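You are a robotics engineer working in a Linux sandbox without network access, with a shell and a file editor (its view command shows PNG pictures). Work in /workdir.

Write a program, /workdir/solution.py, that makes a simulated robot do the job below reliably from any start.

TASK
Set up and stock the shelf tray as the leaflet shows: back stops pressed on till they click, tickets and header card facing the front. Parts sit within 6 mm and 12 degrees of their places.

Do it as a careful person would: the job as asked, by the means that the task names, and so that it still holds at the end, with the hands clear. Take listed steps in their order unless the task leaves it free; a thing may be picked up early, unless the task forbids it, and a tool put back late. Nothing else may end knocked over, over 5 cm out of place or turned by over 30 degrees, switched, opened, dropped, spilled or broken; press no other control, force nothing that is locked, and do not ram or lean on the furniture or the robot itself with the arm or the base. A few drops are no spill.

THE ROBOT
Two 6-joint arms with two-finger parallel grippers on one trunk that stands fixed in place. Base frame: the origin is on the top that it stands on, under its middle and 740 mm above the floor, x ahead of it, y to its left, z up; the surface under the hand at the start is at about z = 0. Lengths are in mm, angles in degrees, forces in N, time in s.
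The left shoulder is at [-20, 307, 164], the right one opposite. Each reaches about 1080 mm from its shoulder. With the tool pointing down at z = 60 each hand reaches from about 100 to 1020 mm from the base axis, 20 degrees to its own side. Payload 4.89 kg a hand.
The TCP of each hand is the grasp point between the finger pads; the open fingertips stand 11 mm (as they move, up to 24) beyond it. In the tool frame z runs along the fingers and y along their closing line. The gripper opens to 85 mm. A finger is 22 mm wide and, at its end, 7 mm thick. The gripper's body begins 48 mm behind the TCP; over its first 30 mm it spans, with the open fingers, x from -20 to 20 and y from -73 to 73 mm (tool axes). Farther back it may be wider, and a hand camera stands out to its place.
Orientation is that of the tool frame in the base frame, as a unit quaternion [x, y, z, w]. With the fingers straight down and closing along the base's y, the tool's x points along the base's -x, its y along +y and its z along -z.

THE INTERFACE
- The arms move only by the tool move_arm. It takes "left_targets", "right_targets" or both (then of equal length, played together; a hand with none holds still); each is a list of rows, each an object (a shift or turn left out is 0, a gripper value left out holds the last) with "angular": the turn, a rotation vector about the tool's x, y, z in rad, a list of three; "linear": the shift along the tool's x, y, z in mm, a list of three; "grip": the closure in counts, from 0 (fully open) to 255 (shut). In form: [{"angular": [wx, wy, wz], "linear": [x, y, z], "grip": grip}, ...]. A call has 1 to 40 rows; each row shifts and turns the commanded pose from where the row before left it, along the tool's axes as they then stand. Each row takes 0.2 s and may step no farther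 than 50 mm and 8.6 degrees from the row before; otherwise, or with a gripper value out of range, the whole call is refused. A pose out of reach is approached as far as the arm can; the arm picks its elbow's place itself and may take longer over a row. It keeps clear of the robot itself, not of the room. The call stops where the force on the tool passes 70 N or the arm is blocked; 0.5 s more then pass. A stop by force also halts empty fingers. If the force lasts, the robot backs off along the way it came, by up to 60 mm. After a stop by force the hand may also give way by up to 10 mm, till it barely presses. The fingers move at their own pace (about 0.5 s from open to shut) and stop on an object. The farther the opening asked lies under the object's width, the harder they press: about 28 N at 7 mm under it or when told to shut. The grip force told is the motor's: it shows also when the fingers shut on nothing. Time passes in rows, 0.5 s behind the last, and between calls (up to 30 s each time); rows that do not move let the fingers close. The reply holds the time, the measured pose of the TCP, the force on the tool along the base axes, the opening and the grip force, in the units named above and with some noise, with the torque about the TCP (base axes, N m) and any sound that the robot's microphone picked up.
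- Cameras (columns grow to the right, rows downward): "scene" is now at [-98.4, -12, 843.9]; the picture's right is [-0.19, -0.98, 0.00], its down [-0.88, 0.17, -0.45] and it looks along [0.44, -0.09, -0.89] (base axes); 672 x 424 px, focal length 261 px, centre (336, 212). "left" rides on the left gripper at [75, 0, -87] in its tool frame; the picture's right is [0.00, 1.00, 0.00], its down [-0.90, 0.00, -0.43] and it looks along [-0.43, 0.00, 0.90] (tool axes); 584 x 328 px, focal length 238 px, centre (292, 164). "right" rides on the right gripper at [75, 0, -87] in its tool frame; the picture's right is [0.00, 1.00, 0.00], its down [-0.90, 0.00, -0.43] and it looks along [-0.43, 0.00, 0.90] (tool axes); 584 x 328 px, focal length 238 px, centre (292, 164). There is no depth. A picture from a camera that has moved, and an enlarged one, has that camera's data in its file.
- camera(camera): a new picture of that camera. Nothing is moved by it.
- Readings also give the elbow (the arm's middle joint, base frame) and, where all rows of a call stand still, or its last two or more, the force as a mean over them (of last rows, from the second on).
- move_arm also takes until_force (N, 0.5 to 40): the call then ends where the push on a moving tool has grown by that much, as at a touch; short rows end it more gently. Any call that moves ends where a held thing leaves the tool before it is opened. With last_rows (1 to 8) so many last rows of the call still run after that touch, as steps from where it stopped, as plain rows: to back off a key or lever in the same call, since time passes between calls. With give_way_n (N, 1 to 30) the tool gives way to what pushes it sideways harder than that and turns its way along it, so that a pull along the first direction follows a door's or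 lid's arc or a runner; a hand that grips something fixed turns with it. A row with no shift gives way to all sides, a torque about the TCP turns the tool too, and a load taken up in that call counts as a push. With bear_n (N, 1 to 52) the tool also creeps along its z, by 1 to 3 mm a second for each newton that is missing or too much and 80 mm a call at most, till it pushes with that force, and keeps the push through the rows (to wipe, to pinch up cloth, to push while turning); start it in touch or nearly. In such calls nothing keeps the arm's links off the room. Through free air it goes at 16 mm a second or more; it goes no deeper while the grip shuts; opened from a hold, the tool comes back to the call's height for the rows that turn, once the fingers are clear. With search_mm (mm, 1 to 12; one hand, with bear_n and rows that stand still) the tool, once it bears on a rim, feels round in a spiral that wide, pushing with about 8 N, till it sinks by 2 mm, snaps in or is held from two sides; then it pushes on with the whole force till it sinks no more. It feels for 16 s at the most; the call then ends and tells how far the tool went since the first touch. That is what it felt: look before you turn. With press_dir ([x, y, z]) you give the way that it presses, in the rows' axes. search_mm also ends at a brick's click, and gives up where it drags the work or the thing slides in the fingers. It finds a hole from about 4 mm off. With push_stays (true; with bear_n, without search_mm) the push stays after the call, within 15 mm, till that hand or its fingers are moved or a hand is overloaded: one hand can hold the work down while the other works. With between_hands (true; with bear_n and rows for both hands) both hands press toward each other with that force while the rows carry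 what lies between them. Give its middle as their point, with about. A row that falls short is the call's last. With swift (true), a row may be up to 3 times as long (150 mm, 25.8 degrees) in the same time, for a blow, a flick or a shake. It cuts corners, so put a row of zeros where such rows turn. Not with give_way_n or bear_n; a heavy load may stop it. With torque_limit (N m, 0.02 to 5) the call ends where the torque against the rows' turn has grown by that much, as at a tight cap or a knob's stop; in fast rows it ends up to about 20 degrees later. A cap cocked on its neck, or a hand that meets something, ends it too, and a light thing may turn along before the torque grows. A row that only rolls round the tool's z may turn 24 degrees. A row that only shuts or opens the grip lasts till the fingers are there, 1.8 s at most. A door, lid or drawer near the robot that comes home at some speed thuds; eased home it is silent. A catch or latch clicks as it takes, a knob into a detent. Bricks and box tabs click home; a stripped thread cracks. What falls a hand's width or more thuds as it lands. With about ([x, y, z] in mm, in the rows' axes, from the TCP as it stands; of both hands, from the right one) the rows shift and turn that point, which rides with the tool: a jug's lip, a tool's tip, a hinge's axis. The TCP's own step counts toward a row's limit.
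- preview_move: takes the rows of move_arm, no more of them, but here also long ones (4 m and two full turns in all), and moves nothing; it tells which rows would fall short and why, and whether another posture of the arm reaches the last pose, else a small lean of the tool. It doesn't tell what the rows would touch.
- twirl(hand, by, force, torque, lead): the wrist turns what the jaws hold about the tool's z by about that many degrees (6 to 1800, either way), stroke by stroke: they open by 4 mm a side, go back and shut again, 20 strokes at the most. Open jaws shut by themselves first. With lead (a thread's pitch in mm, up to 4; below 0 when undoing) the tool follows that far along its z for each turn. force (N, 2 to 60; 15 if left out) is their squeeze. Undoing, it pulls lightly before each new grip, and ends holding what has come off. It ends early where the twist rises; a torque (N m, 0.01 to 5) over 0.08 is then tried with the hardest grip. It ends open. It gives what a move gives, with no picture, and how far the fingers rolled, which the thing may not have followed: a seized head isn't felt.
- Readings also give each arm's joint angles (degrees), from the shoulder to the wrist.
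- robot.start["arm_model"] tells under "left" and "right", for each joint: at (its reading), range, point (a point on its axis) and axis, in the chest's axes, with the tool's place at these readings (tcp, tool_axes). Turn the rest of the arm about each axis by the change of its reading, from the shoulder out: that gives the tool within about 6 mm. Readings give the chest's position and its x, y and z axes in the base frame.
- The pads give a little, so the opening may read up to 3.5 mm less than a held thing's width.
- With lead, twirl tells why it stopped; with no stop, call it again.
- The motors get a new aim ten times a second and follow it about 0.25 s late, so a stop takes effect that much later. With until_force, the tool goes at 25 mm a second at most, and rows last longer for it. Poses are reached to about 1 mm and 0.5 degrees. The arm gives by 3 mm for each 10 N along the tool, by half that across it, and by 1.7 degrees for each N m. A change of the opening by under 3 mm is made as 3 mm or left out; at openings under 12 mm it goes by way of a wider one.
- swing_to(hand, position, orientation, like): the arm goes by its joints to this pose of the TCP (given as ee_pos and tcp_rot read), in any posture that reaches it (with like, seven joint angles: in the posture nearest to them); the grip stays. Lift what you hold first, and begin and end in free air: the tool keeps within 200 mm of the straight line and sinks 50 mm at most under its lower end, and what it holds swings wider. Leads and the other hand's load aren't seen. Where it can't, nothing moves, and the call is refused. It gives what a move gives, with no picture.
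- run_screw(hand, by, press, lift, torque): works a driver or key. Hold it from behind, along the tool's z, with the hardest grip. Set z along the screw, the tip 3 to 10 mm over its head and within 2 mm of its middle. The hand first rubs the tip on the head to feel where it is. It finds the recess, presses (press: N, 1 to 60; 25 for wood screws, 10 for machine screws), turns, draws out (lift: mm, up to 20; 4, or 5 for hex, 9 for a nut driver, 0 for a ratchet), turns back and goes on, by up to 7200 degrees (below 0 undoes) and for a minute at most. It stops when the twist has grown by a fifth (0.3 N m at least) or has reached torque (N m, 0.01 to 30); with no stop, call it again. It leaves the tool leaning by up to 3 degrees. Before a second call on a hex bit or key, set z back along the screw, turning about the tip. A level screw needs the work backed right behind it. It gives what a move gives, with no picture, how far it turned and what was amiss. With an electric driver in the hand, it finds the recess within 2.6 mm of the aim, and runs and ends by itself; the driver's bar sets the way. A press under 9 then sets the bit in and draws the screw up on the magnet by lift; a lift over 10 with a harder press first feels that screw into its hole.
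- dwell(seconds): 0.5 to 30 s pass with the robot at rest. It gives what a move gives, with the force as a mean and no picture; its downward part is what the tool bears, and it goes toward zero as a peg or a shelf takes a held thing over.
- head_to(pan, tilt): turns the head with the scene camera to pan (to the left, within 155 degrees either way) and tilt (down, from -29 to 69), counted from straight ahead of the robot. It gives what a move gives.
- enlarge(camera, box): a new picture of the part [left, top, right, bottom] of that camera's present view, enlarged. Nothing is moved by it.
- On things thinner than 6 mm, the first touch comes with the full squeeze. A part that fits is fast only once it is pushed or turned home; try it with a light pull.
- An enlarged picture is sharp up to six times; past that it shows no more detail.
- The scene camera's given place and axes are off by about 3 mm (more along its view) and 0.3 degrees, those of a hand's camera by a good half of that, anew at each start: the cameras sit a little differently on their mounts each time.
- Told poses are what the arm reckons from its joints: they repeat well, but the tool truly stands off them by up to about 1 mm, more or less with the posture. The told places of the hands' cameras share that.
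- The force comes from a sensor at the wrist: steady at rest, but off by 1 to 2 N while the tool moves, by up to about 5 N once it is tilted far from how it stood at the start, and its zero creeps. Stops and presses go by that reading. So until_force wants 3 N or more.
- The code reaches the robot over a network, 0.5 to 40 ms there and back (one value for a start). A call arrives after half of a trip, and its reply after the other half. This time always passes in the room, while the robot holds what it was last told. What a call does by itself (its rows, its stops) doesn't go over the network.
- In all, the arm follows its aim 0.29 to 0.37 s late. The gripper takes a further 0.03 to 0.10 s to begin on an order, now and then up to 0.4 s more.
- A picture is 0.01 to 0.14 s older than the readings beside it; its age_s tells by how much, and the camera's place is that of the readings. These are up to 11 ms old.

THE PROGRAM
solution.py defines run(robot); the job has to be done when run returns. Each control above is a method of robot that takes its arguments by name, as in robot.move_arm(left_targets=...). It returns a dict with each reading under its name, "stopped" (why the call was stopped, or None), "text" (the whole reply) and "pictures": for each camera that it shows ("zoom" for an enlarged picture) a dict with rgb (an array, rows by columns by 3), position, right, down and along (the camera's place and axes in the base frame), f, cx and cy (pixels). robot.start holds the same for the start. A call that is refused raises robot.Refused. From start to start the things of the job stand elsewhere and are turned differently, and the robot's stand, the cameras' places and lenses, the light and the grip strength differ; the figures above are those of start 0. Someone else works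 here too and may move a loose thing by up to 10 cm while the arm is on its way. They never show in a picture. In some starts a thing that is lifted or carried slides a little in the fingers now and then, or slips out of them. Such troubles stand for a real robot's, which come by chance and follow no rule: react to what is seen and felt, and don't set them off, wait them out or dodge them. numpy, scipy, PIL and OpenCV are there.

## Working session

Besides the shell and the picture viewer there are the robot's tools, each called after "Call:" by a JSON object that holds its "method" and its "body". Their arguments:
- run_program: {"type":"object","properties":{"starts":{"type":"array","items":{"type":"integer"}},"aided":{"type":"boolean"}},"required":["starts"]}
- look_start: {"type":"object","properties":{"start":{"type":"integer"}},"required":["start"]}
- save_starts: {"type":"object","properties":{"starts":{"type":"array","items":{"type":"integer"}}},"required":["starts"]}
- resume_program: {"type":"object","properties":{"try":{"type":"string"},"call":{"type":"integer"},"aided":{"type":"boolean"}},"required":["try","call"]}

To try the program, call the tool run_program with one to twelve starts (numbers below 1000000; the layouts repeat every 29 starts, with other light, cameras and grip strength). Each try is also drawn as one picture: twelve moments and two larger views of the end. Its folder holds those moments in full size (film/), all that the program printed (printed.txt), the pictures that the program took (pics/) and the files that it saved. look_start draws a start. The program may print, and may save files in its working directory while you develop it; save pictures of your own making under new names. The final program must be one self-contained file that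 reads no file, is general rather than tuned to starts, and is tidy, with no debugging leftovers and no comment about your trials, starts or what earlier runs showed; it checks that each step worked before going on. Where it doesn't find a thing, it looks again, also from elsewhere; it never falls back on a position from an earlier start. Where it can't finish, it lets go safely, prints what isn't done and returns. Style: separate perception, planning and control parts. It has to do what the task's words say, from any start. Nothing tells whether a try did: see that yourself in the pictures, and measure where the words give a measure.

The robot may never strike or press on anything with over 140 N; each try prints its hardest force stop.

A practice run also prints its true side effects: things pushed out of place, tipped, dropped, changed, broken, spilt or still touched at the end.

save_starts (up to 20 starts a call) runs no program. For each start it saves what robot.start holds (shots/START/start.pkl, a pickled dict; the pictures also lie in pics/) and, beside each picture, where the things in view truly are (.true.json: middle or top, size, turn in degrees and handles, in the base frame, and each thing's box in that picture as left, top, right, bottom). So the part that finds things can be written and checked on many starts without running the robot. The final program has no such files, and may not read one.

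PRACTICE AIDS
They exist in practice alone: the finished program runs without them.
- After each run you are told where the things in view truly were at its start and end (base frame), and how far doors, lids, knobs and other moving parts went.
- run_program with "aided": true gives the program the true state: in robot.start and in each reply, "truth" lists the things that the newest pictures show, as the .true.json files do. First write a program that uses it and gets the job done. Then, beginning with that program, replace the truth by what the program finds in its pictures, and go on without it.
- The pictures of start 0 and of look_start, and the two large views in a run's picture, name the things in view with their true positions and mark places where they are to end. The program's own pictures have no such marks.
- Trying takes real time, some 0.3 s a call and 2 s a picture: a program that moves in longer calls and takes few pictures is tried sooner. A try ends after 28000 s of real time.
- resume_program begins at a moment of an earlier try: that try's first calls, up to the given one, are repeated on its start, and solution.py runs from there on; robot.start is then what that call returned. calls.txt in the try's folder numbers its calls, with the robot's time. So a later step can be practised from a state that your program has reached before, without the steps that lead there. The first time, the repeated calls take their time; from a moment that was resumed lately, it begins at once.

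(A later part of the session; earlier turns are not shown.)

```bash
cd /workdir/dev; cat src/f_plan.py
```

```text
def own_slack(posture, hand):
    """By how much an arm with its load keeps clear of itself and the trunk; below zero it doesn't."""
    links, root, hand = posture.links, posture.hull[posture.ROOT], hand.at(posture.tool)
    load = hand[len(OPEN_HAND):]
    return min(root.clearance(links[posture.WRIST]) - 8, root.clearance(hand) - 7, links[posture.FOREARM].clearance(hand) - 15,
               TRUNK.clearance(hand) - 18, TRUNK.clearance(posture.hull) - 11, load.clearance(TURRETS) - 3,
               np.linalg.norm((posture.tool[:3, 3] - base_of(posture.side))[:2]) - INNER_REACH)


def slack(posture, hand, obstacles, margin):
    """The same, also for the room."""
    if posture is None:
        return -99.0
    return min(hand.at(posture.tool).clearance(obstacles, max(margin, 0) + 30) - margin,
               posture.hull[posture.BEYOND].clearance(obstacles) - 8, own_slack(posture, hand))


def slack_between(posture, hand, neighbour, far_hand=OPEN_HAND):
    """The same for the other arm."""
    hand, far_hand = hand.at(posture.tool), far_hand.at(neighbour.tool)
    return min(neighbour.hull.clearance(posture.hull), neighbour.hull.clearance(hand),
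               posture.hull.clearance(far_hand), hand.clearance(far_hand, 60) - 12) - 26


def upright(side, pan, roll=0):
    """The posture in which an arm waits."""
    return Posture(side, (pan, 0, 30, 30, 90, roll))


def swing(a, b):
    """The postures from one to another, with all joints moving together."""
    count = int(np.ceil(np.abs(a.joints - b.joints) @ SWEEPS / 2)) + 1
    return [Posture(a.side, joints) for joints in np.linspace(a.joints, b.joints, count + 1)]


@dataclass
class Reach:
    """A hand on a part, with a clear way to it, and the other arm's rests that leave that way clear."""
    side: str
    grasp: Grasp
    tool: np.ndarray
    rests: list
    cost: float
    way: np.ndarray = None          # the direction that the hand comes from
    lift: np.ndarray = None         # its first move once it has the part


@dataclass
class Carry:
    part: Thing
    spot: Spot
    pick: Reach
    put: Reach
    cost: float
    meeting: np.ndarray = None      # the part's pose as it goes from one hand to the other


@dataclass
class Slide:
    """A straight pull on a lying part, with the fingertips on top of it."""
    part: Thing
    side: str
    gap: float
    tool: np.ndarray
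    motion: np.ndarray              # of the part and the hand, in the base frame
    rests: list


@contextlib.contextmanager
def supposed(part, spot):
    """For planning ahead, takes a part as set down at a spot."""
    before = dict(vars(part))
    vars(part).update(vars(spot), found=True, doubtful=False, hold=None)
    yield
    vars(part).update(before)


def cheapest(carries):
    return min(filter(None, carries), key=lambda carry: carry.cost, default=None)


def suits(grasp, spot):
    """Whether a part can be set down there from above in this grasp."""
    tool = spot.pose @ grasp.tool
    return tool[2, 2] < -0.42 and abs(tool[2, 1]) < 0.15 and (grasp.final or not spot.slot or spot.carrier.kind is not PLATE)


class Planner:
    """Chooses hands, grasps and ways, for the world and the arms as they now stand."""

    def __init__(self, world, postures, barred=(), stalls=()):
        self.world, self.postures, self.barred, self.stalls = world, postures, barred, stalls
        self.random = np.random.default_rng(0)
        self.pans = {side: self.pan_span(postures[side]) for side in SIDES}
        self.rests = {side: self.rest_postures(side) for side in SIDES}

    def obstacles(self, *without):
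        return Boxes.joined([self.world.room(), self.world.obstacles(*without)])

    def pan_span(self, posture):
        """How far an arm can pan before its shoulder meets something."""
        obstacles, now = self.world.obstacles(), posture.joints[0]

        def room(pan):
            return upright(posture.side, pan).hull[Posture.SHOULDER].clearance(obstacles)

        least = min(3.0, room(now) - 0.01)
        return [list(itertools.takewhile(lambda pan: room(pan) >= least, np.arange(now, 170 * way, way)))[-1]
                for way in (-1, 1)]

    def rest_postures(self, side):
        low, high = self.pans[side]
        pans = sorted(set(np.clip((-135, -90, -62, -45, 0, 40, 80), low, high).round()))
        postures, obstacles = [upright(side, pan) for pan in pans], self.obstacles()
        return [posture for posture in postures if slack(posture, OPEN_HAND, obstacles, 30) > 5]

    def rests_beside(self, postures, hand):
        """The other arm's rests that leave room for these postures."""
        return [rest for rest in self.rests[other(postures[0].side)]
                if all(slack_between(posture, hand, rest) >= 0 for posture in postures)]

    def reaching(self, side, tool):
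        """The posture for a pose that the arm can get to, or None."""
        posture, (low, high) = Posture.reaching(side, tool), self.pans[side]
        barred = any(side == failed and max(difference(tool, pose)) < 25 for failed, pose in self.barred)
        return posture if posture and low - 1 <= posture.joints[0] <= high + 1 and not barred else None

    def outlook(self, side, point, height, degrees):
        """A pose, with the tool at this height and turned about so far, from which the hand's camera sees a point."""
        obstacles, sight = self.obstacles(), CAMERA_MOUNT[:3, 2]
        aimed = CAMERA_MOUNT[:3, 3] + sight * (height - CAMERA_MOUNT[2, 3]) / sight[2]
        steps = itertools.product(both_signs((0, 1, 2, 3)), both_signs((0, 1, 2, 3)), both_signs((0, 1, 2)), (0, 1, 2))
        for x, y, turns, up in sorted(steps, key=np.linalg.norm):
            tool = (shift(point[0] + x * height / 6, point[1] + y * height / 6, up * 40)
                    @ turn(Z, degrees + 20 * turns) @ DOWN @ shift(*-aimed))
            posture = self.reaching(side, tool)
            if slack(posture, OPEN_HAND, obstacles, TRAVEL_MARGIN + 5) >= 0 and self.rests_beside([posture], OPEN_HAND):
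                return posture
        return None

    def reach(self, side, part, pose, grasp, gap, slanting=False):
        """How a hand with this opening comes down to the part at this pose, steeply or along its fingers, or None."""
        tool, obstacles = pose @ grasp.tool, self.obstacles(part)
        way = -tool[:3, 2] if slanting else way_out(tool)
        lift = way_out(tool) if slanting and part.slot else way
        steps = [along(way, out) for out in (0, 104, 20, 45, 70)] + [along(lift, 40)] * (lift is not way)
        postures = [self.reaching(side, step @ tool) for step in steps]
        if None in postures:
            return None
        load = Boxes.joined([gripper(gap), part.kind.shape.boxes.at(inverse(grasp.tool))])
        least = min(slack(postures[0], gripper(grasp.width), obstacles, GRASP_MARGIN),
                    *(own_slack(posture, load) for posture in [postures[1]] + postures[3:]))
        obstacles = Boxes.joined([obstacles, part.kind.shape.boxes.at(pose)])
        for posture in postures:
            least = least if least < 0 else min(least, slack(posture, gripper(gap), obstacles, GRASP_MARGIN))
        rests = least >= 0 and self.rests_beside(postures[:2], load)
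        if not rests:
            return None
        distance = np.linalg.norm(tool[:2, 3] - base_of(side)[:2])
        return Reach(side, grasp, tool, rests, 4 / (1 + least) + max(0, distance - 750) / 80 + 3 * slanting
                     + (postures[0].joints[5] / 170) ** 4 + 2 * (1 - len(rests) / len(self.rests[other(side)])), way, 30 * lift)

    def approach(self, side, part, grasp):
        """How an empty hand gets to a grasp on a part, or None."""
        reach = functools.partial(self.reach, side, part, part.pose, grasp, grasp.opening)
        may_slant = (part.pose @ grasp.tool)[2, 2] > -0.8 and way_out(part.pose @ grasp.tool)[2] > 0.98
        return reach() or (reach(slanting=True) if may_slant else None)

    def picks(self, part):
        """The grasps on a part where it is, and a function that tells the reaches for one of them."""
        pose, hold = part.pose, part.hold
        if hold:
            return [hold.grasp], lambda grasp: [Reach(hold.side, grasp, pose @ grasp.tool, [], 0)]

        @functools.lru_cache(maxsize=None)
        def reaches(grasp):
            return list(filter(None, (self.approach(side, part, grasp) for side in SIDES)))

        return grasps_on(part), reaches

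    def vacant(self, part, spot):
        """Whether no stray part lies in the way down to a spot."""
        strays = Boxes.joined(thing.boxes for thing in self.world.things
                              if thing.kind in PARTS and thing is not part and not self.world.in_place(thing))
        return all(part.kind.shape.boxes.at(shift(z=up) @ spot.pose).clearance(strays) > 0 for up in (0, part.kind.height))

    def puts(self, part, side, grasp, spots):
        for spot in spots:
            put = suits(grasp, spot) and self.vacant(part, spot) and self.reach(side, part, spot.pose, grasp, grasp.release)
            if put:
                # A ticket is set in with the camera over the tray's front, where no carton hides the plate.
                put.cost += 2 * (spot.carrier is self.world.plate and part.kind is TICKET and grasp.tool[1, 0] > 0)
                yield spot, put

    def direct(self, part, picks, spots):
        """The cheapest carry in one hand."""
        (grasps, reaches), carries = picks, []
        for grasp in [grasp for grasp in grasps if suits(grasp, spots[0])]:
            if any(grasp.cost > carry.cost - 1 for carry in carries) or len(carries) > 7:
                break
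            carries += [Carry(part, spot, pick, put, grasp.cost + pick.cost + put.cost
                              + difference(part.pose, spot.pose)[1] / 180)
                        for pick in reaches(grasp) for spot, put in self.puts(part, pick.side, grasp, spots)]
        return cheapest(carries)

    def handed_over(self, part, picks, spots):
        """The cheapest carry in which one hand takes the part from the other."""
        grasps, reaches = picks
        starts = list(itertools.islice(itertools.chain.from_iterable(map(reaches, grasps)), 80))
        ends = [end for grasp in top_grasps(part.kind) if starts and grasp.final and grasp.opening > grasp.width + 10
                for side in SIDES for end in self.puts(part, side, grasp, spots)]
        carries = [Carry(part, spot, pick, put, 10 + pick.grasp.cost + pick.cost + put.grasp.cost + put.cost)
                   for pick in starts for spot, put in ends if put.side != pick.side]
        apart = (carry for carry in sorted(carries, key=lambda carry: carry.cost) if share(carry.pick.grasp, carry.put.grasp))
        for carry in itertools.islice(apart, 25):
            carry.meeting = self.meeting(carry)
            if carry.meeting is not None:
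                return carry
        return None

    def meeting(self, carry):
        """A pose in mid-air at which both hands can hold the part, or None."""
        reaches = carry.pick, carry.put
        left, right = (reach.grasp.tool for reach in sorted(reaches, key=lambda reach: reach.side))
        apart = unit(right[:3, 2] - left[:3, 2])
        ahead = unit(np.cross(left[:3, 2] + right[:3, 2] + 0.01 * left[:3, 0], apart))
        level, obstacles = inverse(frame(np.column_stack([ahead, apart, np.cross(ahead, apart)]))), self.obstacles(carry.part)
        for pitch, yaw, y, x in itertools.product((0, 30, 60), (0, 25, -25), (0, 150, -150, 300, -300), (380, 280, 480)):
            pose = shift(x, y, 300) @ turn(Z, yaw) @ turn(Y, -pitch) @ level
            postures = [[self.reaching(reach.side, pose @ reach.grasp.tool @ shift(z=-back)) for back in (0, 60, 120)]
                        for reach in reaches]
            if (all(slack(posture, loaded(carry.part, reach.grasp), obstacles, 30) >= 0
                    for reach, way in zip(reaches, postures) for posture in way)
                    and postures[0][0].hull.clearance(postures[1][0].hull) > 25
                    and all(self.rests_beside(way[::2], OPEN_HAND) for way in postures)):
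                return pose
        return None

    def free_points(self, part):
        """Open points on the table, the roomiest near the part first; most of them within reach of both hands."""
        (near, _), (right, left) = self.world.table
        size = part.kind.shape.size.max()
        points = table_grid(((near + 150, 600), (right + 150, left - 150)), 30, 10).reshape(-1, 3)
        room = np.minimum(self.world.obstacles(part).distance(points), 110 + size / 4)
        nearer, farther = np.sort([np.linalg.norm((points - base_of(side))[:, :2], axis=1) for side in SIDES], 0)
        worth = room - 0.15 * np.linalg.norm(points - part.position, axis=1) + 0.6 * np.minimum(nearer, 380)
        chosen = []
        for i in np.argsort(-worth):
            if (room[i] > 16 + size / 2 and nearer[i] > 250 and (len(chosen) < 3 or farther[i] < 820)
                    and all(np.linalg.norm(points[i, :2] - point) > 80 for point in chosen)):
                chosen.append(points[i, :2])
        return chosen[:9]

    def way_stations(self, part, standing):
        """Groups of like spots where the part can stand, or lie, till it is taken anew."""
        if standing and part.kind not in (STOP, CARTON):
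            return [[Spot(holder.pose @ slot.floor @ shift(z=part.kind.height / 2) @ turn(Z, flip), holder, slot)]
                    for holder in self.world.things if holder.kind in HOLDERS for slot in holder.kind.slots
                    if slot.takes(part.kind) and self.world.sitting_in(slot) in (None, part) for flip in (0, 180)]
        rests = part.kind.rests[:1] if standing else [max(lying_ways(part.kind), key=lambda rest: rest[2, :3] @ part.pose[2, :3])]
        return [[Spot(shift(*point) @ turn(Z, degrees + flip) @ rest) for flip in ((0, 180) if standing else (0,))]
                for point in self.free_points(part) for degrees in range(0, 180 if standing else 360, 60) for rest in rests]

    def next_carry(self, slots):
        """The cheapest carry towards one of these slots, by as few way stations as can be."""
        parts = [part for part in self.world.kit if part.hold] or self.world.loose_parts
        pairs = [(part, slot) for slot in (slots if len(slots[0].kind.colours) > 1 else slots[:1])
                 for part in parts if (part.kind, part.colour) == (slot.kind, slot.colour)]
        direct = {pair: self.plan(*pair, 0) for pair in pairs}
        roundabout = filter(None, (self.plan(*pair) for pair in pairs if not direct[pair]))
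        if slots[0].kind is CARTON:
            # A carton in the tray may stand in a shoulder's way, so those that change hands are fetched first.
            carry = next(roundabout, None) or cheapest(direct.values())
        else:
            carry = cheapest(direct.values()) or next(roundabout, None)
        carry = carry or self.make_room(pairs)
        if carry:
            carry.put.rests = self.open_rests(carry)
        return carry

    def make_room(self, pairs):
        """A carry that takes aside a part which keeps a hand or a shoulder from one of these parts and slots."""
        wanted = [part for part, _ in pairs]
        for part in self.world.loose_parts:
            if part not in wanted and not part.carrier and not any(other_part.hold for other_part in wanted):
                with supposed(part, Spot(shift(z=-1000))):
                    later = Planner(self.world, self.postures, self.barred)
                    helps = any(later.plan(*pair, 1) for pair in pairs)
                carry = helps and self.set_down(part)
                if carry:
                    return carry
        return None

    def open_rests(self, carry):
        """Those rests of the idle arm from which it still gets to the most parts after this carry."""
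        with supposed(carry.part, carry.spot):
            busy, obstacles = Posture.reaching(carry.put.side, carry.put.tool), self.world.obstacles()
            rests = [rest for rest in carry.put.rests if rest.hull[Posture.SHOULDER].clearance(obstacles) > 2]
            spans = [tuple(np.round(self.pan_span(rest), -1)) for rest in rests]
            if len(set(spans)) < 2:
                return rests or carry.put.rests
            counts = {}
            for span, rest in dict(zip(spans, rests)).items():
                later = Planner(self.world, {busy.side: busy, rest.side: rest})
                counts[span] = sum(any(map(reaches, grasps)) for grasps, reaches in map(later.picks, self.world.loose_parts))
        return [rest for rest, span in zip(rests, spans) if counts[span] == max(counts.values())]

    def plan(self, part, slot, stops=2):
        """The next carry towards a slot of the plate, by at most so many way stations."""
        plate, picks = self.world.plate, self.picks(part)
        spots = [Spot(seat, plate, slot) for seat in self.world.seats(slot)]
        carry = not part.doubtful and self.direct(part, picks, spots)
        if carry or not stops:
            return carry or None
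        return (self.detour(part, slot, self.direct, picks, True, 0)
                or not part.doubtful and self.handed_over(part, picks, spots)
                or self.detour(part, slot, self.handed_over, picks, True, 0)
                or stops > 1 and self.detour(part, slot, self.direct, picks, False, 1) or None)

    def detour(self, part, slot, means, picks, standing, stops):
        """The best carry to a way station from which the part can go on."""
        options = []
        for spots in self.way_stations(part, standing):
            first = means(part, picks, spots)
            if first:
                with supposed(part, first.spot):
                    second = self.plan(part, slot, stops)
                if second:
                    first.cost += second.cost
                    options.append(first)
            if len(options) >= 3:
                break
        return cheapest(options)

    def set_down(self, part):
        """A carry of a part to any spot where it stays."""
        picks, stations = self.picks(part), self.way_stations(part, True) + self.way_stations(part, False)
        return next(filter(None, (self.direct(part, picks, spots) for spots in stations)), None)

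    def tray_pull(self):
        """A short pull on the empty tray's middle post, if the mast leaves an upright hand no room at some slot."""
        plate, obstacles = self.world.plate, self.world.obstacles(self.world.plate)
        hands = [[gripper(grasp.release).at(plate.pose @ slot.seat @ grasp.tool) for grasp in top_grasps(slot.kind)
                  if grasp.final and grasp.tool[2, 2] < -0.999] for slot in PLATE.slots]

        def room(offset):
            return min(max(min(hand.at(shift(*offset + up * Z)).clearance(MAST_FOOT, 10) for up in (0, 25, 50))
                           for hand in ways) for ways in hands)

        if room(0 * X) > 3:
            return None
        offsets = [apply(turn(Z, degrees), length * X) for length in (20, 30, 40) for degrees in range(-90, 91, 30)]
        offsets = [offset for offset in offsets if plate.boxes.at(shift(*offset)).clearance(obstacles) > 12]
        grasps = list(pinches(PLATE.slots[1].floor[:3, 3] + 1.5 * Z, Y, -Z, POST[1], 0, low=True))
        for offset in sorted(offsets, key=lambda offset: np.linalg.norm(offset) / 10 - room(offset))[:3]:
            spot = Spot(shift(*offset) @ plate.pose)
            carry = cheapest(Carry(plate, spot, pick, put, grasp.cost + pick.cost) for grasp in grasps for side in SIDES
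                             for pick in filter(None, [self.approach(side, plate, grasp)])
                             for put in filter(None, [self.reach(side, plate, spot.pose, grasp, grasp.release)]))
            if carry:
                carry.pick.lift = offset
                return carry
        return None

    def rests_for(self, side, tools, hand, obstacles):
        """The other arm's rests that leave room for a hand that goes through these poses; none if it can't."""
        postures = []
        for tool in tools:
            posture = self.reaching(side, tool)
            if slack(posture, hand, obstacles, GRASP_MARGIN) < 0 or postures and abs(posture.joints - postures[-1].joints).max() > 90:
                return []
            postures.append(posture)
        return self.rests_beside(postures, hand)

    def scoop(self, part, pose):
        """The right hand's poses for taking a flat header card whose top stands out over the table's edge, or None."""
        top, inward = apply(pose, part.kind.height / 2 * Z), -pose[:3, 2]
        if part.kind is not HEADER or inward[1] < 0.99 or abs(self.world.brink - top[1] - OVERHANG) > 10:
            return None
        edge = shift(*top[:2]) @ turn(Z, np.degrees(np.arctan2(-inward[0], inward[1])))
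        ways = ([edge @ shift(0, y, z) @ turn(X, lean) @ DOWN @ shift(0, OPEN / 2, -fingertip(OPEN)) @ flip
                 for lean, y, z in SCOOP] for flip in FLIPS[:2])
        return next((tools for tools in ways if self.rests_for("right", tools, OPEN_HAND, self.world.obstacles(part))), None)

    def pull(self, part, start, end):
        """How a hand can draw a lying part from one pose to another, or None."""
        obstacles, gap = self.obstacles(part), 64 if part.kind is HEADER else 0
        motions = [between(start, end, share) @ inverse(start) for share in np.linspace(0, 1, 9)]
        for tool, side in itertools.product(presses(part.kind, start, gap), SIDES):
            tools = [tool @ shift(z=-out) for out in (90, 60, 30)] + [motion @ tool for motion in motions]
            rests = self.rests_for(side, tools + [tools[-1] @ shift(z=-60)], gripper(gap), obstacles)
            if rests:
                return Slide(part, side, gap, tool, motions[-1], rests)
        return None

    def slide(self, part):
        """A pull that gets a lying part more room, or a flat header card on towards the table's edge; or None."""
        around = Boxes.joined([self.obstacles(part)[1:], TURRETS.at(shift(z=-100))])
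        (near, _), (right, left) = self.world.table
        here, boxes = part.pose, part.kind.shape.boxes.grown(6)

        def room(pose):
            return boxes.at(pose).clearance(around, 80)

        def free(a, b):
            least = min(room(a), 0) - 1.5
            return room(b) > 0 and all(room(between(a, b, share)) > least for share in np.linspace(0, 1, 16))

        def moved(offset, degrees):
            return shift(*(part.position + offset)) @ turn(Z, degrees) @ shift(*-part.position) @ here

        outward = -90 - np.degrees(np.arctan2(here[1, 2], here[0, 2]))
        brinks = [moved((x - here[0, 3], self.world.brink + HEADER.height / 2 - OVERHANG - here[1, 3], 0), outward)
                  for x in sorted(range(250, 601, 35), key=lambda x: abs(x - here[0, 3]))]
        brinks = [pose for pose in brinks if self.scoop(part, pose)]
        places = [moved(apply(turn(Z, heading(here) + degrees), length * X), spin) for length in (50, 100, 160, 230, 300)
                  for spin in (0, 15, -15, 45, -45) for degrees in range(0, 360, 15)]
        places = [pose for pose in places if pose[0, 3] > near + 100 and right + 100 < pose[1, 3] < left - 100 and free(here, pose)]
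        onward = (pose for pose in places if any(free(pose, brink) and self.pull(part, pose, brink) for brink in brinks))
        roomier = sorted((pose for pose in places if room(pose) > room(here) + 15),
                         key=lambda pose: sum(difference(here, pose)) / 4 - room(pose))
        ends = itertools.chain((pose for pose in brinks if free(here, pose)), onward, roomier[:20])
        return next(filter(None, (self.pull(part, here, end) for end in ends)), None)

    def passable(self, carry):
        """Whether the hand that picks a part up has a route onwards with it."""
        pick, hand = carry.pick, loaded(carry.part, carry.pick.grasp)
        onward = carry.meeting @ pick.grasp.tool if carry.meeting is not None else shift(z=104) @ carry.put.tool
        start, goal = (Posture.reaching(pick.side, tool) for tool in (shift(*pick.lift) @ pick.tool, onward))
        return bool(start and goal) and any(self.route(start, goal, hand, rest, OPEN_HAND, carry.part) is not None
                                            for rest in self.rests_beside([goal], hand))

    def route(self, start, goal, hand, neighbour, far_hand, *without):
        """Legs of tool poses from one posture to another, or None."""
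        obstacles, corners = self.obstacles(*without), hand.corners().reshape(-1, 3)
        low, high = self.pans[start.side]
        stalls = [(place, min(STALL_RADIUS, np.linalg.norm(start.tool[:3, 3] - place)))
                  for side, place in self.stalls if side == start.side]

        def room(posture, margin=TRAVEL_MARGIN):
            own = slack(posture, hand, obstacles, margin)
            return own if posture is None else min(own, slack_between(posture, hand, neighbour, far_hand),
                                                   *(np.linalg.norm(posture.tool[:3, 3] - place) - radius for place, radius in stalls))

        def in_the_open(posture):
            return (posture is not None and low - 2 <= posture.joints[0] <= high + 2
                    and apply(posture.tool, corners)[:, 2].min() >= TRAVEL_HEIGHT and room(posture) >= -4)

        def clear(postures):
            return all(in_the_open(postures[i]) for i in self.random.permutation(len(postures)))

        def rises(end):
            """Ways up from an end that come out into the open: straight, or else bent, rather towards the shoulder."""
            way, margin = [end], min(hand.at(end.tool).clearance(obstacles), 0)
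            least = min(room(end, margin), 0) - 3
            inward = unit((base_of(end.side) - end.tool[:3, 3]) * (1, 1, 0))
            while way[-1] and (len(way) == 1 or way[-1].tool[2, 3] < 520):
                if in_the_open(way[-1]):
                    yield list(way)
                    margin, least = TRAVEL_MARGIN, -4
                step = Posture.reaching(end.side, shift(z=20) @ way[-1].tool)
                if room(step, margin) < least:
                    bent = (Posture.reaching(end.side, along(0.5 * Z + apply(turn(Z, degrees), inward), 20) @ way[-1].tool)
                            for degrees in (0, 180, 35, -35, 70, -70, 110, -110, 145, -145))
                    step = max(bent, key=lambda posture: min(room(posture), -4))
                way.append(step if room(step, margin) >= least else None)

        def legs(*ways):
            return [[posture.tool for posture in way] for way in ways if len(way) > 1]

        def branch(tree, via):
            """Joins a posture to the nearest end in a tree of ways; gives the ways that lead to it, or None."""
            end, ways = min(tree, key=lambda node: np.abs(node[0].joints - via.joints) @ SWEEPS + 25 * len(node[1]))
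            if not clear(swing(end, via)):
                return None
            tree.append((via, ways + [swing(end, via)]))
            return tree[-1][1]

        ups, downs = list(rises(start)), list(rises(goal))
        if not ups or not downs:
            return None
        pairs = [[min(ways, key=lambda way: abs(way[-1].tool[2, 3] - height)) for ways in (ups, downs)]
                 for height in range(90, 541, 25)]
        for up, down in pairs:
            across = swing(up[-1], down[-1])
            if clear(across):
                return legs(up, across, down[::-1])
        trees = [[(way[-1], [way]) for way in ways] for ways in zip(*pairs)]
        for _ in range(400):
            up, down = pairs[self.random.integers(len(pairs))]
            joints = up[-1].joints + (down[-1].joints - up[-1].joints) * self.random.uniform(-0.1, 1.1, 6)
            joints[:3] += self.random.normal(0, 22, 3)
            joints[3:5] = joints[1] + joints[2], 90
            via = Posture.reaching(start.side, Posture(start.side, joints).tool)
            if not in_the_open(via):
                continue
            out, back = (branch(tree, via) for tree in trees)
            if out and back:
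                return legs(*out, *(way[::-1] for way in back[::-1]))
        return None
```

```bash
cd /workdir/dev; cat src/e_track.py; diff -r src snap/v043 | grep -c '^[<>]'; ls snap/v043
```

```text
def anyhow(shift_by, turn_by):
    """The freedoms of a part that leans on others."""
    return np.diag([shift_by] * 3 + [turn_by] * 3)


def in_slot(kind, shift_by):
    """The freedoms of a flat part that a slot holds upright."""
    degrees = min(12, np.degrees(2 * shift_by / kind.shape.size[0]))
    return [(shift_by, 0, 0, 0, 0, 0), (0, 0, shift_by, 0, 0, 0), (0, 0, 0, 0, degrees, 0)]


def free_seats(world, part):
    """Wherever the part may have dropped in. A back stop sits only where it was pressed on."""
    return [Spot(carrier.pose @ slot.seat, carrier, slot) for carrier in world.things for slot in carrier.kind.slots
            if slot is part.slot or slot.kind is part.kind is not STOP and not world.sitting_in(slot)]


def search_fallen(views, world, part):
    """By its colour, the likeliest pose of a part that may lie or lean anyhow near where it last was."""
    sights, skin = [Sight(view, world, [part]) for view in views], skin_of(part.kind, (part.colour,), True)
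    shape, spans = part.kind.shape, part.position[:2, None] + (-280, 280)
    random, size, count = np.random.default_rng(0), shape.size.max(), 20000
    spots = np.array([spot for z in (8, 35, 70) for spot in hot_spots(sights, (part.colour,), spans, z, size, 4)])
    poses = np.tile(np.eye(4), (count, 1, 1))
    angles = random.normal(size=(count, 3)) * (999, 10 if part.kind.is_long else 999, 999)
    poses[:, :3, :3] = Rotation.from_euler("ZYX", angles, degrees=True).as_matrix()
    poses[:, :3, 3] = random.choice(spots, count) + random.normal(0, size / 8, (count, 3))
    poses[:, 2, 3] = random.exponential(10, count) - (poses[:, 2, :3] @ shape.corners.T).min(1)
    starts = [*poses[np.argsort(-merit(sights, skin.thinned(), poses))[:40]], part.pose,
              search(sights, skin, part.kind, spans).pose] + [seat.pose for seat in free_seats(world, part)]

    def score(poses):
        sunk = np.maximum(-(poses[:, 2, :3] @ shape.corners.T + poses[:, 2, 3:]).min(1) - 1, 0)
        return merit(sights, skin, poses) - sunk * skin.area / 20

    best = climb(score, np.array(starts), anyhow(size / 16, 8), 24)[0]
    return climb(score, np.array([best @ flip for flip in FLIPS]), anyhow(size / 24, 5), 24, keep=4)[0]


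def fit_part(views, world, part, pose, freedoms, pivot=None, reach=5):
    return fit_outline(views, part.kind.shape, pose, freedoms, reach, world.obstacles(part), edge_paints(part), pivot)


def registered(views, world):
    """The views that show the plate, each set off so that it shows it just where it is thought to be."""
    fits = [refine([view], world, world.plate, 4) for view in views]
    for view, fit in zip(views, fits):
        view.pose = world.plate.pose @ inverse(fit.pose) @ view.pose
    return [view for view, fit in zip(views, fits) if fit.support > 0.3]


def fit_seated(views, world, part):
    """Fits a part in the tray: at its seat, unless the edges clearly show it riding up in its slot."""
    seat = min(world.seats(part.slot), key=lambda seat: difference(seat, part.pose)[1])
    if not part.slot.rim:
        return fit_part(views, world, part, seat, on_table(5, 8), reach=9)
    home = fit_part(views, world, part, seat, in_slot(part.kind, 1), seat, 2)
    raised = fit_part(views, world, part, seat @ shift(z=5), in_slot(part.kind, 6), seat, 12)
    return raised if raised.support > home.support + 0.06 and raised.pose[2, 3] > seat[2, 3] else home


def fit_lodged(views, world, part):
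    """The best fit of a part that has caught with one end in its slot."""
    seat, length = part.carrier.pose @ part.slot.seat, part.kind.shape.size[0]
    starts = [seat @ shift(x, 0, up + length / 2 * abs(np.sin(np.radians(degrees)))) @ turn(Y, degrees)
              for x in (-20, -10, 0, 10, 20) for up in (0, 10) for degrees in np.linspace(-1, 1, 5) * min(2400 / length, 30)]
    return max((fit_part(views, world, part, start, in_slot(part.kind, 6), start, 12) for start in starts),
               key=lambda fit: fit.support * fit.count)


def likely_poses(views, world, part):
    """Where a lost part may be, in a slot or anyhow; the poses that the most edges bear out come first."""
    near = [view for view in views if view.lens.trust == 1] or views
    fits = [fit_part(near, world, part, seat.pose, on_table(3, 2)) for seat in free_seats(world, part)]
    fits += [fit_lodged(near, world, part)] if part.slot and part.slot.rim else []
    fits = [fit for fit in fits if fit.support > 0.35]
    fits.append(fit_part(near, world, part, search_fallen(views, world, part), anyhow(3, 3)))
    return [fit.pose for fit in sorted(fits, key=lambda fit: -fit.support * fit.count)]


def levelled(pose, like):
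    """The pose with the tilt and height of another, or None if they differ much."""
    axis = np.cross(like[2, :3], pose[2, :3])
    degrees = np.degrees(np.arctan2(np.linalg.norm(axis), like[2, :3] @ pose[2, :3]))
    if degrees < 4 and abs(pose[2, 3] - like[2, 3]) < 3:
        return shift(z=like[2, 3] - pose[2, 3]) @ pose @ turn(unit(axis), degrees)
    return None


def least_moved(kind, pose, last):
    """Of the poses that look alike, the one that a part most likely took if it toppled over its foot."""
    def effort(pose):
        feet = apply(pose, -kind.height / 2 * Z) - apply(last, -kind.height / 2 * Z)
        return np.linalg.norm(feet[:2]) + difference(pose, last)[1] / 10 - 20 * pose[2, 2]

    return min((pose @ flip for flip in FLIPS[:2 if kind in (STOP, DIVIDER) else 4]), key=effort)


def fit_fallen(views, world, part, pose):
    """Fits a part to the edges in close views: the spot where it rests, and how well they bear that out."""
    def fitted(pose, freedoms):
        return fit_part(views, world, part, pose, freedoms)

    offsets = [np.zeros(6), *np.random.default_rng(0).normal(0, 5.5, (20, 6))]
    starts = [pose @ nudge(offset) @ flip for offset in offsets for flip in (FLIPS[::2] if part.kind is DIVIDER else FLIPS[:1])]
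    fit = max((fitted(fitted(start, anyhow(3, 3)).pose, anyhow(1.5, 1.5)) for start in starts),
              key=lambda fit: fit.support * np.sqrt(fit.count))
    seats = [seat for seat in free_seats(world, part) if difference(seat.pose, fit.pose)[0] < 6]
    levels = (levelled(fit.pose, rest @ flip) for rest in [seat.pose for seat in seats] or part.kind.rests for flip in FLIPS)
    fit = next((fitted(level, on_table(2, 2)) for level in levels if level is not None), fit)
    spot = seats[0] if seats else Spot(fit.pose)
    spot.pose = least_moved(part.kind, fit.pose, part.pose)
    return spot, fit.support


def lettered(rows):
    """Whether brightness goes up and down along a row."""
    trend = np.polynomial.polynomial.polyfit(np.arange(rows.shape[1]), rows.T, 2)
    return (rows - np.polynomial.polynomial.polyval(np.arange(rows.shape[1]), trend)).std(1).max() > 0.045


def dark_foot(rows):
    return rows[0].mean() < rows[-1].mean() - 0.15


def pale_foot(rows):
    return rows[0].mean() > rows[-1].mean() + 0.25


# What is printed on a part: a test, the face (turned so far from the front) and the patch on it (x0, x1, z0, z1).
PRINTS = {
    TICKET: [(lettered, 0, patch) for patch in ((-20, -8, 9, 13), (8, 20, 9, 13), (-12, 12, -1, 1))],
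    HEADER: [(pale_foot, 0, (x, x + 50, -12, 58)) for x in (-80, -25, 30)],
    CARTON: [(dark_foot, degrees, (-14, 14, -40, 40)) for degrees in (0, 90, 180, 270)],
}


def print_votes(view, others, kind, pose):
    """How many printed patches the view shows as they should be at this pose, less those that it shows otherwise."""
    votes = 0
    for test, degrees, (x0, x1, z0, z1) in PRINTS[kind]:
        face = pose @ turn(Z, degrees) @ shift(y=-kind.shape.size[int(degrees % 180 == 0)] / 2)
        xs, zs = np.meshgrid(np.linspace(x0, x1, 25), np.linspace(z0, z1, 7))
        points = apply(face, np.dstack([xs, 0 * xs, zs]))
        pixels, scale = view.project(points)
        corners = points[::3, ::6].reshape(-1, 3)
        if (unit(face[:3, 3] - view.eye) @ face[:3, 1] > 0.28 and scale.max() < (x1 - x0) / 15
                and view.shows(corners, -5).all() and not others.hide(corners, view.eye).any()):
            votes += 1 if test(sample(view.tones, pixels).mean(2)) else -1
    return votes


def orient_by_print(views, world, part):
    """Turns a part's pose the way that its print speaks for; tells by how many votes, or 0 if that is open."""
    flips = {TICKET: FLIPS, HEADER: FLIPS[:2 if part.slot else 4], CARTON: FLIPS[::2]}[part.kind]
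    votes = [sum(print_votes(view, world.obstacles(part), part.kind, part.pose @ flip) for view in views) for flip in flips]
    part.pose = part.pose @ flips[np.argmax(votes)]
    return max(votes) - max(sorted(votes)[-2], 0) if max(votes) > 0 else 0
176
a_geometry.py
b_kit.py
b_world.py
c_body.py
d_look.py
e_fit.py
e_stock.py
e_track.py
f_grasp.py
f_plan.py
g_control.py
h_job.py
```

```bash
cd /workdir/dev; diff -r snap/v043 src | grep -v '^[0-9,]*[acd][0-9,]*$' | grep -v '^---' | awk '/^diff/{f=$NF} f!="src/f_plan.py" && f!="src/h_job.py"{print}' | cut -c1-170
```

```text
diff -r snap/v043/b_world.py src/b_world.py
>     @property
>     def brink(self):
>         """The y of the table's right edge; the spans reach a little beyond the table."""
>         return self.table[1, 0] + 10
> 
diff -r snap/v043/d_look.py src/d_look.py
< def skin_of(kind, colours):
> def skin_of(kind, colours, fallen=False):
>     """What shows of a thing's faces; a holder hides the header card's foot."""
<                             Skin.on(Boxes.spanning((-100, 100, -2, 2, -35, 20)), colours + ("grey",), pitch)])
>                             Skin.on(Boxes.spanning((-100, 100, -2, 2, -65 if fallen else -35, 20)), colours + ("grey",), pitch)])
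<         (near, far), (right, left) = world.table
<         off_table = view.depth_of(Boxes.spanning((near + 10, far - 10, right + 10, left - 10, -1, 0))) == FAR
>         (near, far), (_, left) = world.table
>         off_table, far_off = (view.depth_of(Boxes.spanning((near + 10, far - 10, y, left - 10, -1, 0))) == FAR
>                               for y in (world.brink, world.brink - HEADER.height / 2))
>         self.known["teal"] = far_off | (self.depth < FAR)       # the header card may stand out over the edge
diff -r snap/v043/e_track.py src/e_track.py
<     sights, skin = [Sight(view, world, [part]) for view in views], skin_of(part.kind, (part.colour,))
>     sights, skin = [Sight(view, world, [part]) for view in views], skin_of(part.kind, (part.colour,), True)
<     flips = {TICKET: FLIPS, HEADER: FLIPS[:2], CARTON: FLIPS[::2]}[part.kind]
>     flips = {TICKET: FLIPS, HEADER: FLIPS[:2 if part.slot else 4], CARTON: FLIPS[::2]}[part.kind]
diff -r snap/v043/f_grasp.py src/f_grasp.py
> OVERHANG = 44.0             # of a flat header card that is to be scooped up at the table's edge
> # The scoop: the hand's lean, and how far its lower fingertip is in from the card's edge and above the table.
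> SCOOP = ((22, -12, 100), (22, -12, -20), (52, 22, -17), (68, 48, 35), (68, 48, 115))
> 
> 
> def presses(kind, pose, gap):
>     """Poses with the fingertips on top of a lying part, the upright ones first. Open fingers press on its middle."""
>     size, boxes = kind.shape.size, kind.shape.boxes.at(pose)
>     for lean, offset in itertools.product((0, 25, -25, 45, -45), (0,) if gap else (0, 0.4, -0.4)):
>         line = pose[:3, 3] + offset * size.max() * pose[:3, size.argmax()] + np.arange(60, -20, -0.25)[:, None] * Z
>         top = line[np.argmax(boxes.distance(line) < 0.01)]
>         for degrees in (90, 270, 0, 180) if gap else range(0, 360, 45):
>             yield (shift(*top) @ turn(Z, heading(pose) + degrees) @ turn(Y, lean) @ DOWN
>                    @ shift(11 * np.sign(lean), 0, -fingertip(gap)))
```

```bash
cd /workdir/dev; cat src/g_control.py; cat mkresume.py
```

```text
# =====================================================================================
# CONTROL
# =====================================================================================

class Setback(Exception):
    """A step didn't work; the job looks again and goes on from what it finds."""


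def paced(poses, step, angle=7.0):
    """Row by row along a way, starting and ending softly."""
    lengths = [max(d / step, a / angle, 1e-6) for d, a in map(difference, poses, poses[1:])]
    marks = np.concatenate([[0], np.cumsum(lengths)])
    for count in itertools.count(1):
        speeds = np.minimum(1, np.minimum(np.arange(count) + 1, count - np.arange(count)) / 3)
        if speeds.sum() >= marks[-1]:
            break
    spots = np.interp(np.cumsum(speeds) / speeds.sum() * marks[-1], marks, np.arange(len(poses)))
    starts = np.minimum(spots.astype(int), len(poses) - 2)
    return [between(poses[i], poses[i + 1], spot - i) for i, spot in zip(starts, spots)]


@dataclass(eq=False)
class Hold:
    side: str
    part: Thing
    grasp: Grasp
    pose: np.ndarray        # of the part, in the tool's frame


class Arm:
    """One arm and its gripper. Rows are steps from the commanded pose, so that is kept track of."""

    def __init__(self, robot, side, readings):
        self.robot, self.side, self.readings = robot, side, readings
        self.aim, self.hold, self.clicked = self.tool, None, False

    def reading(self, name):
        return self.readings[f"{self.side}_{name}"]

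    @property
    def tool(self):
        return frame(Rotation.from_quat(self.reading("tcp_rot")).as_matrix(), self.reading("ee_pos"))

    @property
    def posture(self):
        return Posture(self.side, np.delete(self.reading("joint angles"), 2))

    @property
    def gap(self):
        return self.reading("finger_gap")

    @property
    def hand(self):
        """The gripper's boxes with what it holds, in the tool's frame."""
        held = [self.hold.part.kind.shape.boxes.at(self.hold.pose)] if self.hold else []
        return Boxes.joined([gripper(round(self.gap))] + held)

    def grips(self, width):
        return max(width - 4, 2) < self.gap < width + 2.5 and self.reading("grasp_force") > 4

    def play(self, poses, gap=None, **options):
        """One row for each pose, with the fingers set in the last ones; tells why it was stopped."""
        steps = [inverse(a) @ b for a, b in zip([self.aim] + poses, poses)]
        rows = [{"linear": step[:3, 3].tolist(), "angular": rotation_vector(step).tolist()} for step in steps]
        if gap is not None:
            rows[-3:][0]["grip"] = int(np.clip(round(3 * (OPEN - gap)), 0, 255))
        for first in range(0, len(rows), 40):
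            self.readings.update(self.robot.move_arm(**{f"{self.side}_targets": rows[first:first + 40]}, **options))
            self.clicked |= any(sound in self.readings["text"] for sound in ("snap", "click"))
            if self.readings["stopped"]:
                break
        self.aim = self.tool if self.readings["stopped"] else poses[-1]
        if self.hold:
            self.hold.part.pose = self.tool @ self.hold.pose
            if not self.grips(self.hold.grasp.width):
                raise Setback(f"the {self.forget_hold().part.name} slipped out of the fingers")
        return self.readings["stopped"]

    def settle(self):
        """In free air the tool stands on its aim, so what lies between them is partly a wrong belief."""
        distance, degrees = difference(self.aim, self.tool)
        aim = between(self.aim, self.tool, 0.15 if degrees < 1.2 else 1.0)
        aim[:3, 3] = between(self.aim, self.tool, 1 - 0.5 / max(distance, 1.0))[:3, 3]
        self.aim = aim

    def follow(self, legs, gap=None, step=40.0):
        """Goes along the legs of a route, through free air."""
        poses = [self.aim]
        for leg in legs:
            poses += paced([poses[-1]] + leg[1:], step)
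        if not legs and gap is None:
            return
        stopped = self.play(poses[1:] or poses, gap)
        missed = difference(self.tool, poses[-1])[0] > 15
        self.settle()
        if stopped or missed:
            raise Setback(f"the {self.side} arm didn't get through: {stopped or 'it fell short'}")

    def retrace(self, legs, distance):
        """Goes back along a route from where the arm stands, till it is so far from there."""
        way = [pose for leg in legs for pose in leg]
        apart = [difference(pose, self.tool)[0] for pose in way]
        here = int(np.argmin(apart))
        back = next((i for i in range(here, 0, -1) if apart[i] > distance), 0)
        self.follow([[self.aim] + way[back:here + 1][::-1]])

    def go(self, tool, step=25.0):
        self.follow([[self.aim, tool]], step=step)

    def move_by(self, offset, step=20.0):
        self.go(shift(*offset) @ self.aim, step)

    def feel(self, tool, way, force, step=5.0):
        """Goes to the line that leads out from a pose, then along it to the pose; tells whether it met something."""
        out = (self.aim - tool)[:3, 3] @ way
        poses = paced([self.aim, along(way, out) @ tool], 10.0, 4.0)
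        poses += [along(way, rest) @ tool for rest in np.linspace(out, 0, min(int(abs(out) / step), 32) + 2)[1:]]
        met = self.play(poses, until_force=force) is not None
        if not met and difference(self.tool, tool)[0] > 8:
            met, self.aim = True, self.tool
        on_line = along(way, (self.tool - tool)[:3, 3] @ way) @ tool
        if met and max(difference(on_line, self.tool)) < 2.5:
            self.aim = on_line
        return met

    def set_gap(self, gap):
        self.play([self.aim], gap)

    def take_hold(self, part, grasp):
        """Shuts the fingers, which centres and squares the part between them."""
        off = inverse(part.pose @ grasp.tool) @ self.tool
        self.set_gap(grasp.squeeze)
        if not self.grips(grasp.width):
            raise Setback(f"the fingers didn't get hold of the {part.name}")
        off = shift(off[0, 3], 0, off[2, 3]) @ turn(Y, np.degrees(rotation_vector(off)[1]))
        self.hold = part.hold = Hold(self.side, part, grasp, inverse(grasp.tool @ off))
        part.carrier, part.slot, part.found = None, None, False

    def forget_hold(self):
        hold, self.hold = self.hold, None
        if hold.part.hold is hold:
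            hold.part.hold = None
        return hold

    def let_go(self):
        self.set_gap(self.forget_hold().grasp.release)


class Cameras:
    """Takes pictures, and knows for each what the robot itself hides."""

    def __init__(self, robot, arms):
        self.robot, self.arms = robot, arms
        self.whole = dict(robot.start["pictures"])
        self.lenses = {"scene": Lens(0.25), "left": Lens(), "right": Lens()}

    def view_of(self, name, picture):
        arms = self.arms.values()
        return View(picture, self.lenses[name], Boxes.joined([MAST_FOOT] + [arm.hand.at(arm.tool) for arm in arms]),
                    Balls.joined([MAST] + [arm.posture.links for arm in arms]))

    def take(self, name, around=None):
        """A picture, enlarged round the given points if these lie close together."""
        whole = self.whole[name]
        size = np.array(whole["rgb"].shape[1::-1])
        if around is not None:
            pose = self.arms[name].tool @ CAMERA_MOUNT if name in SIDES else camera_pose(whole)
            local = apply(inverse(pose), np.reshape(around, (-1, 3)))
            pixels = np.clip(local[:, :2] / np.maximum(local[:, 2:], 1) * whole["f"] + size / 2, 0, size)
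            span = size * np.clip((np.ptp(pixels, axis=0) / size).max(), 0.2, 1)
            if span[0] < 0.85 * size[0]:
                corner = np.clip((pixels.min(0) + pixels.max(0) - span) / 2, 0, size - span)
                box = [int(value) for value in (*corner, *(corner + span))]
                return self.view_of(name, self.robot.enlarge(camera=name, box=box)["pictures"]["zoom"])
        self.whole[name] = self.robot.camera(camera=name)["pictures"][name]
        view = self.view_of(name, self.whole[name])
        view.balance()
        return view
# mkresume.py run call 'python lines for MAIN' -> hook_x.py with the logged world restored
import pickle,sys,base64
R=pickle.load(open(f'/workdir/runs/{sys.argv[1]}/log.pkl','rb'));n=int(sys.argv[2])
sn=[e['world'] for e in R['log'] if e.get('world') and e['n']<=n][-1]
open('/workdir/dev/hook_x.py','w').write(f'''

import base64
def MAIN(job):
    sn = pickle.loads(base64.b64decode({base64.b64encode(pickle.dumps(sn))!r}))
    w = job.world = World(sn['table'])
    for t,(k,c,p,ci,si,f,d) in zip(w.kit,sn['kit']):
        t.colour,t.pose,t.found,t.doubtful=c,p.copy(),f,d;t.carrier=None if ci is None else w.kit[ci];t.slot=None if ci is None else t.carrier.kind.slots[si]
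    for k,v in sn['lenses'].items(): job.cameras.lenses[k]=Lens(*v)
    for name in ('scene','left','right'): job.cameras.whole[name]=job.cameras.robot.camera(camera=name)['pictures'][name]
    _s,_c=Job.slide,Job.scoop
    def sl(j,s): say('== SLIDE',s.part.name,s.side,s.part.position.round(),'to',(s.motion@s.part.pose)[:3,3].round(),round(heading(s.motion)),s.tool[:3,2].round(2));_s(j,s)
    def sc(j,p,t): say('== SCOOP',p.position.round(),p.doubtful,p.pose[:3,2].round(2));_c(j,p,t)
    Job.slide,Job.scoop=sl,sc
'''+''.join('    '+l+'\n' for l in sys.argv[3].split('\n')))
```

```bash
cd /workdir/dev; cat ed.py; cat src/e_fit.py | sed -n 60,160p
```

```text
def sub(f, a, b):
    f='/workdir/dev/'+f; s=open(f).read(); assert s.count(a)==1,(f,a,s.count(a)); open(f,'w').write(s.replace(a,b))
def cut(f, a, b, new):
    """replaces from a up to (not including) b"""
    f='/workdir/dev/'+f; s=open(f).read(); assert s.count(a)==1,(f,a,s.count(a)); i=s.index(a); j=s.index(b,i+1) if b else len(s); open(f,'w').write(s[:i]+new+s[j:])
@dataclass
class Fit:
    pose: np.ndarray
    support: float = 0.0        # share of the visible outline that lies on an edge
    count: int = 0
    doubt: np.ndarray = None    # rough error along each free direction
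    scans: list = ()


def fit_outline(views, shape, pose, freedoms, reach, others=None, colour=None, pivot=None):
    """Moves a shape till its edges lie on the pictures' edges.

    freedoms are steps (see nudge) in the pivot's frame; the search covers plus and minus
    each of them, and reach is the farthest that this moves an edge.
    """
    others = Boxes.spanning() if others is None else others
    pivot = frame(position=pose[:3, 3]) if pivot is None else pivot
    freedoms = np.array(freedoms, float)
    amounts = np.zeros(len(freedoms))

    def moved(amounts):
        return pivot @ nudge(amounts @ freedoms) @ inverse(pivot) @ pose

    def scan(reach):
        scans = [EdgeScan(v, shape, moved(amounts), reach, others, colour and v.member(colour)) for v in views]
        scans = [s for s in scans if s.count]
        return scans, [np.column_stack([s.motion(apply(moved(amounts + 0.01 * e), s.local)) / 0.01
                                        for e in np.eye(len(freedoms))]) for s in scans]

    scans, slopes = scan(reach)
    if sum(s.count for s in scans) < 8:
        return Fit(pose, doubt=np.full(len(freedoms), 99.0))
    levers = np.percentile(np.abs(np.concatenate(slopes)), 90, axis=0)
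    pace = max(0.45, reach / 11, 2 * min(s.step for s in scans))
    most = {3: 12, 4: 4}.get(len(freedoms), 1)
    grid = np.array(list(itertools.product(
        *[np.linspace(-1, 1, 2 * int(np.clip(np.ceil(lever / pace), 1, most)) + 1) for lever in levers])))
    pace = max(pace, levers.max() / most / 2)
    scores = np.zeros(len(grid))
    for s, slope in zip(scans, slopes):
        rows = np.arange(0, s.count, 1 + s.count // 500)
        columns = np.rint(grid @ slope[rows].T / s.step).astype(int) + len(s.offsets) // 2
        scores += s.response(0.6 * pace)[rows, np.clip(columns, 0, len(s.offsets) - 1)].mean(1) * s.count
    amounts = grid[np.argmax(scores * (1 - 0.01 * (grid ** 2).sum(1)))]

    scans, slopes = scan(2.5 * pace)
    if sum(s.count for s in scans) < 8:
        return Fit(pose, doubt=np.full(len(freedoms), 99.0))
    slope, more = np.concatenate(slopes), np.zeros(len(freedoms))
    noise = np.concatenate([np.maximum(s.scale, 0.3) for s in scans])
    for width in np.geomspace(pace, 0.3, 6):
        found, weights = np.concatenate([s.nearest(k @ more, width) for s, k in zip(scans, slopes)], 1)
        weighted = slope * (weights / noise ** 2 / 6)[:, None]
        normal = weighted.T @ slope + np.eye(len(freedoms))
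        more = np.linalg.solve(normal, weighted.T @ found - amounts)
    doubt = np.sqrt(np.diag(np.linalg.inv(normal))) * np.abs(freedoms).max(1)
    return Fit(moved(amounts + more), weights.mean(), len(weights), doubt, scans)


def on_table(shift_by, turn_by):
    """The freedoms of a thing that rests on the table."""
    return [(shift_by, 0, 0, 0, 0, 0), (0, shift_by, 0, 0, 0, 0), (0, 0, 0, 0, 0, turn_by)]


def calibrate(views, plate, others):
    """The error of a hand camera's mount and the plate's pose, from views with the hand turned.

    The unknowns: the plate's shift and turn, the mount's error, and how far the arm stands off in each view.
    """
    spreads = np.array([5, 5, 2, 1.8, 1.8, 2.5, 0.15, 0.15, 0.15] + [0.4, 0.4] * len(views))

    def placed(values):
        """Mounts the cameras accordingly; gives the plate's pose for each view, and last its mean pose."""
        for view in views:
            view.pose = view.told @ nudge(values[3:9])
        return [shift(*off) @ plate @ shift(*values[:2]) @ turn(Z, values[2]) for off in [*values[9:].reshape(-1, 2), (0, 0)]]

    def fits(values, reach):
        return [fit_outline([view], PLATE.shape, pose, on_table(reach, reach / 5), 1.3 * reach, others)
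                for view, pose in zip(views, placed(values))]

    values = max((np.eye(len(spreads))[5] * depth for depth in (0, -2.5, 2.5, -5, 5)),
                 key=lambda values: sum(fit.support for fit in fits(values, 7)))
    for reach in (7.0, 2.5, 1.5):
        marks = []
        for i, fit in enumerate(fits(values, reach)):
            if fit.support > 0.3:
                scan = EdgeScan(views[i], PLATE.shape, fit.pose, 2.0, others)
                offsets, weights = scan.nearest(np.zeros(scan.count), 0.5)
                marks.append((i, scan, offsets, np.sqrt(weights / 12) / np.maximum(scan.scale, 0.4)))
        if len(marks) < 3:
            return None

        def misses(values):
            poses = placed(values)
            return np.concatenate([(scan.motion(apply(poses[i], scan.local)) - offsets) * weights
                                   for i, scan, offsets, weights in marks] + [values / spreads])

        values = least_squares(misses, values, x_scale=spreads, max_nfev=10).x
    return values[3:9], placed(values)[-1]
```

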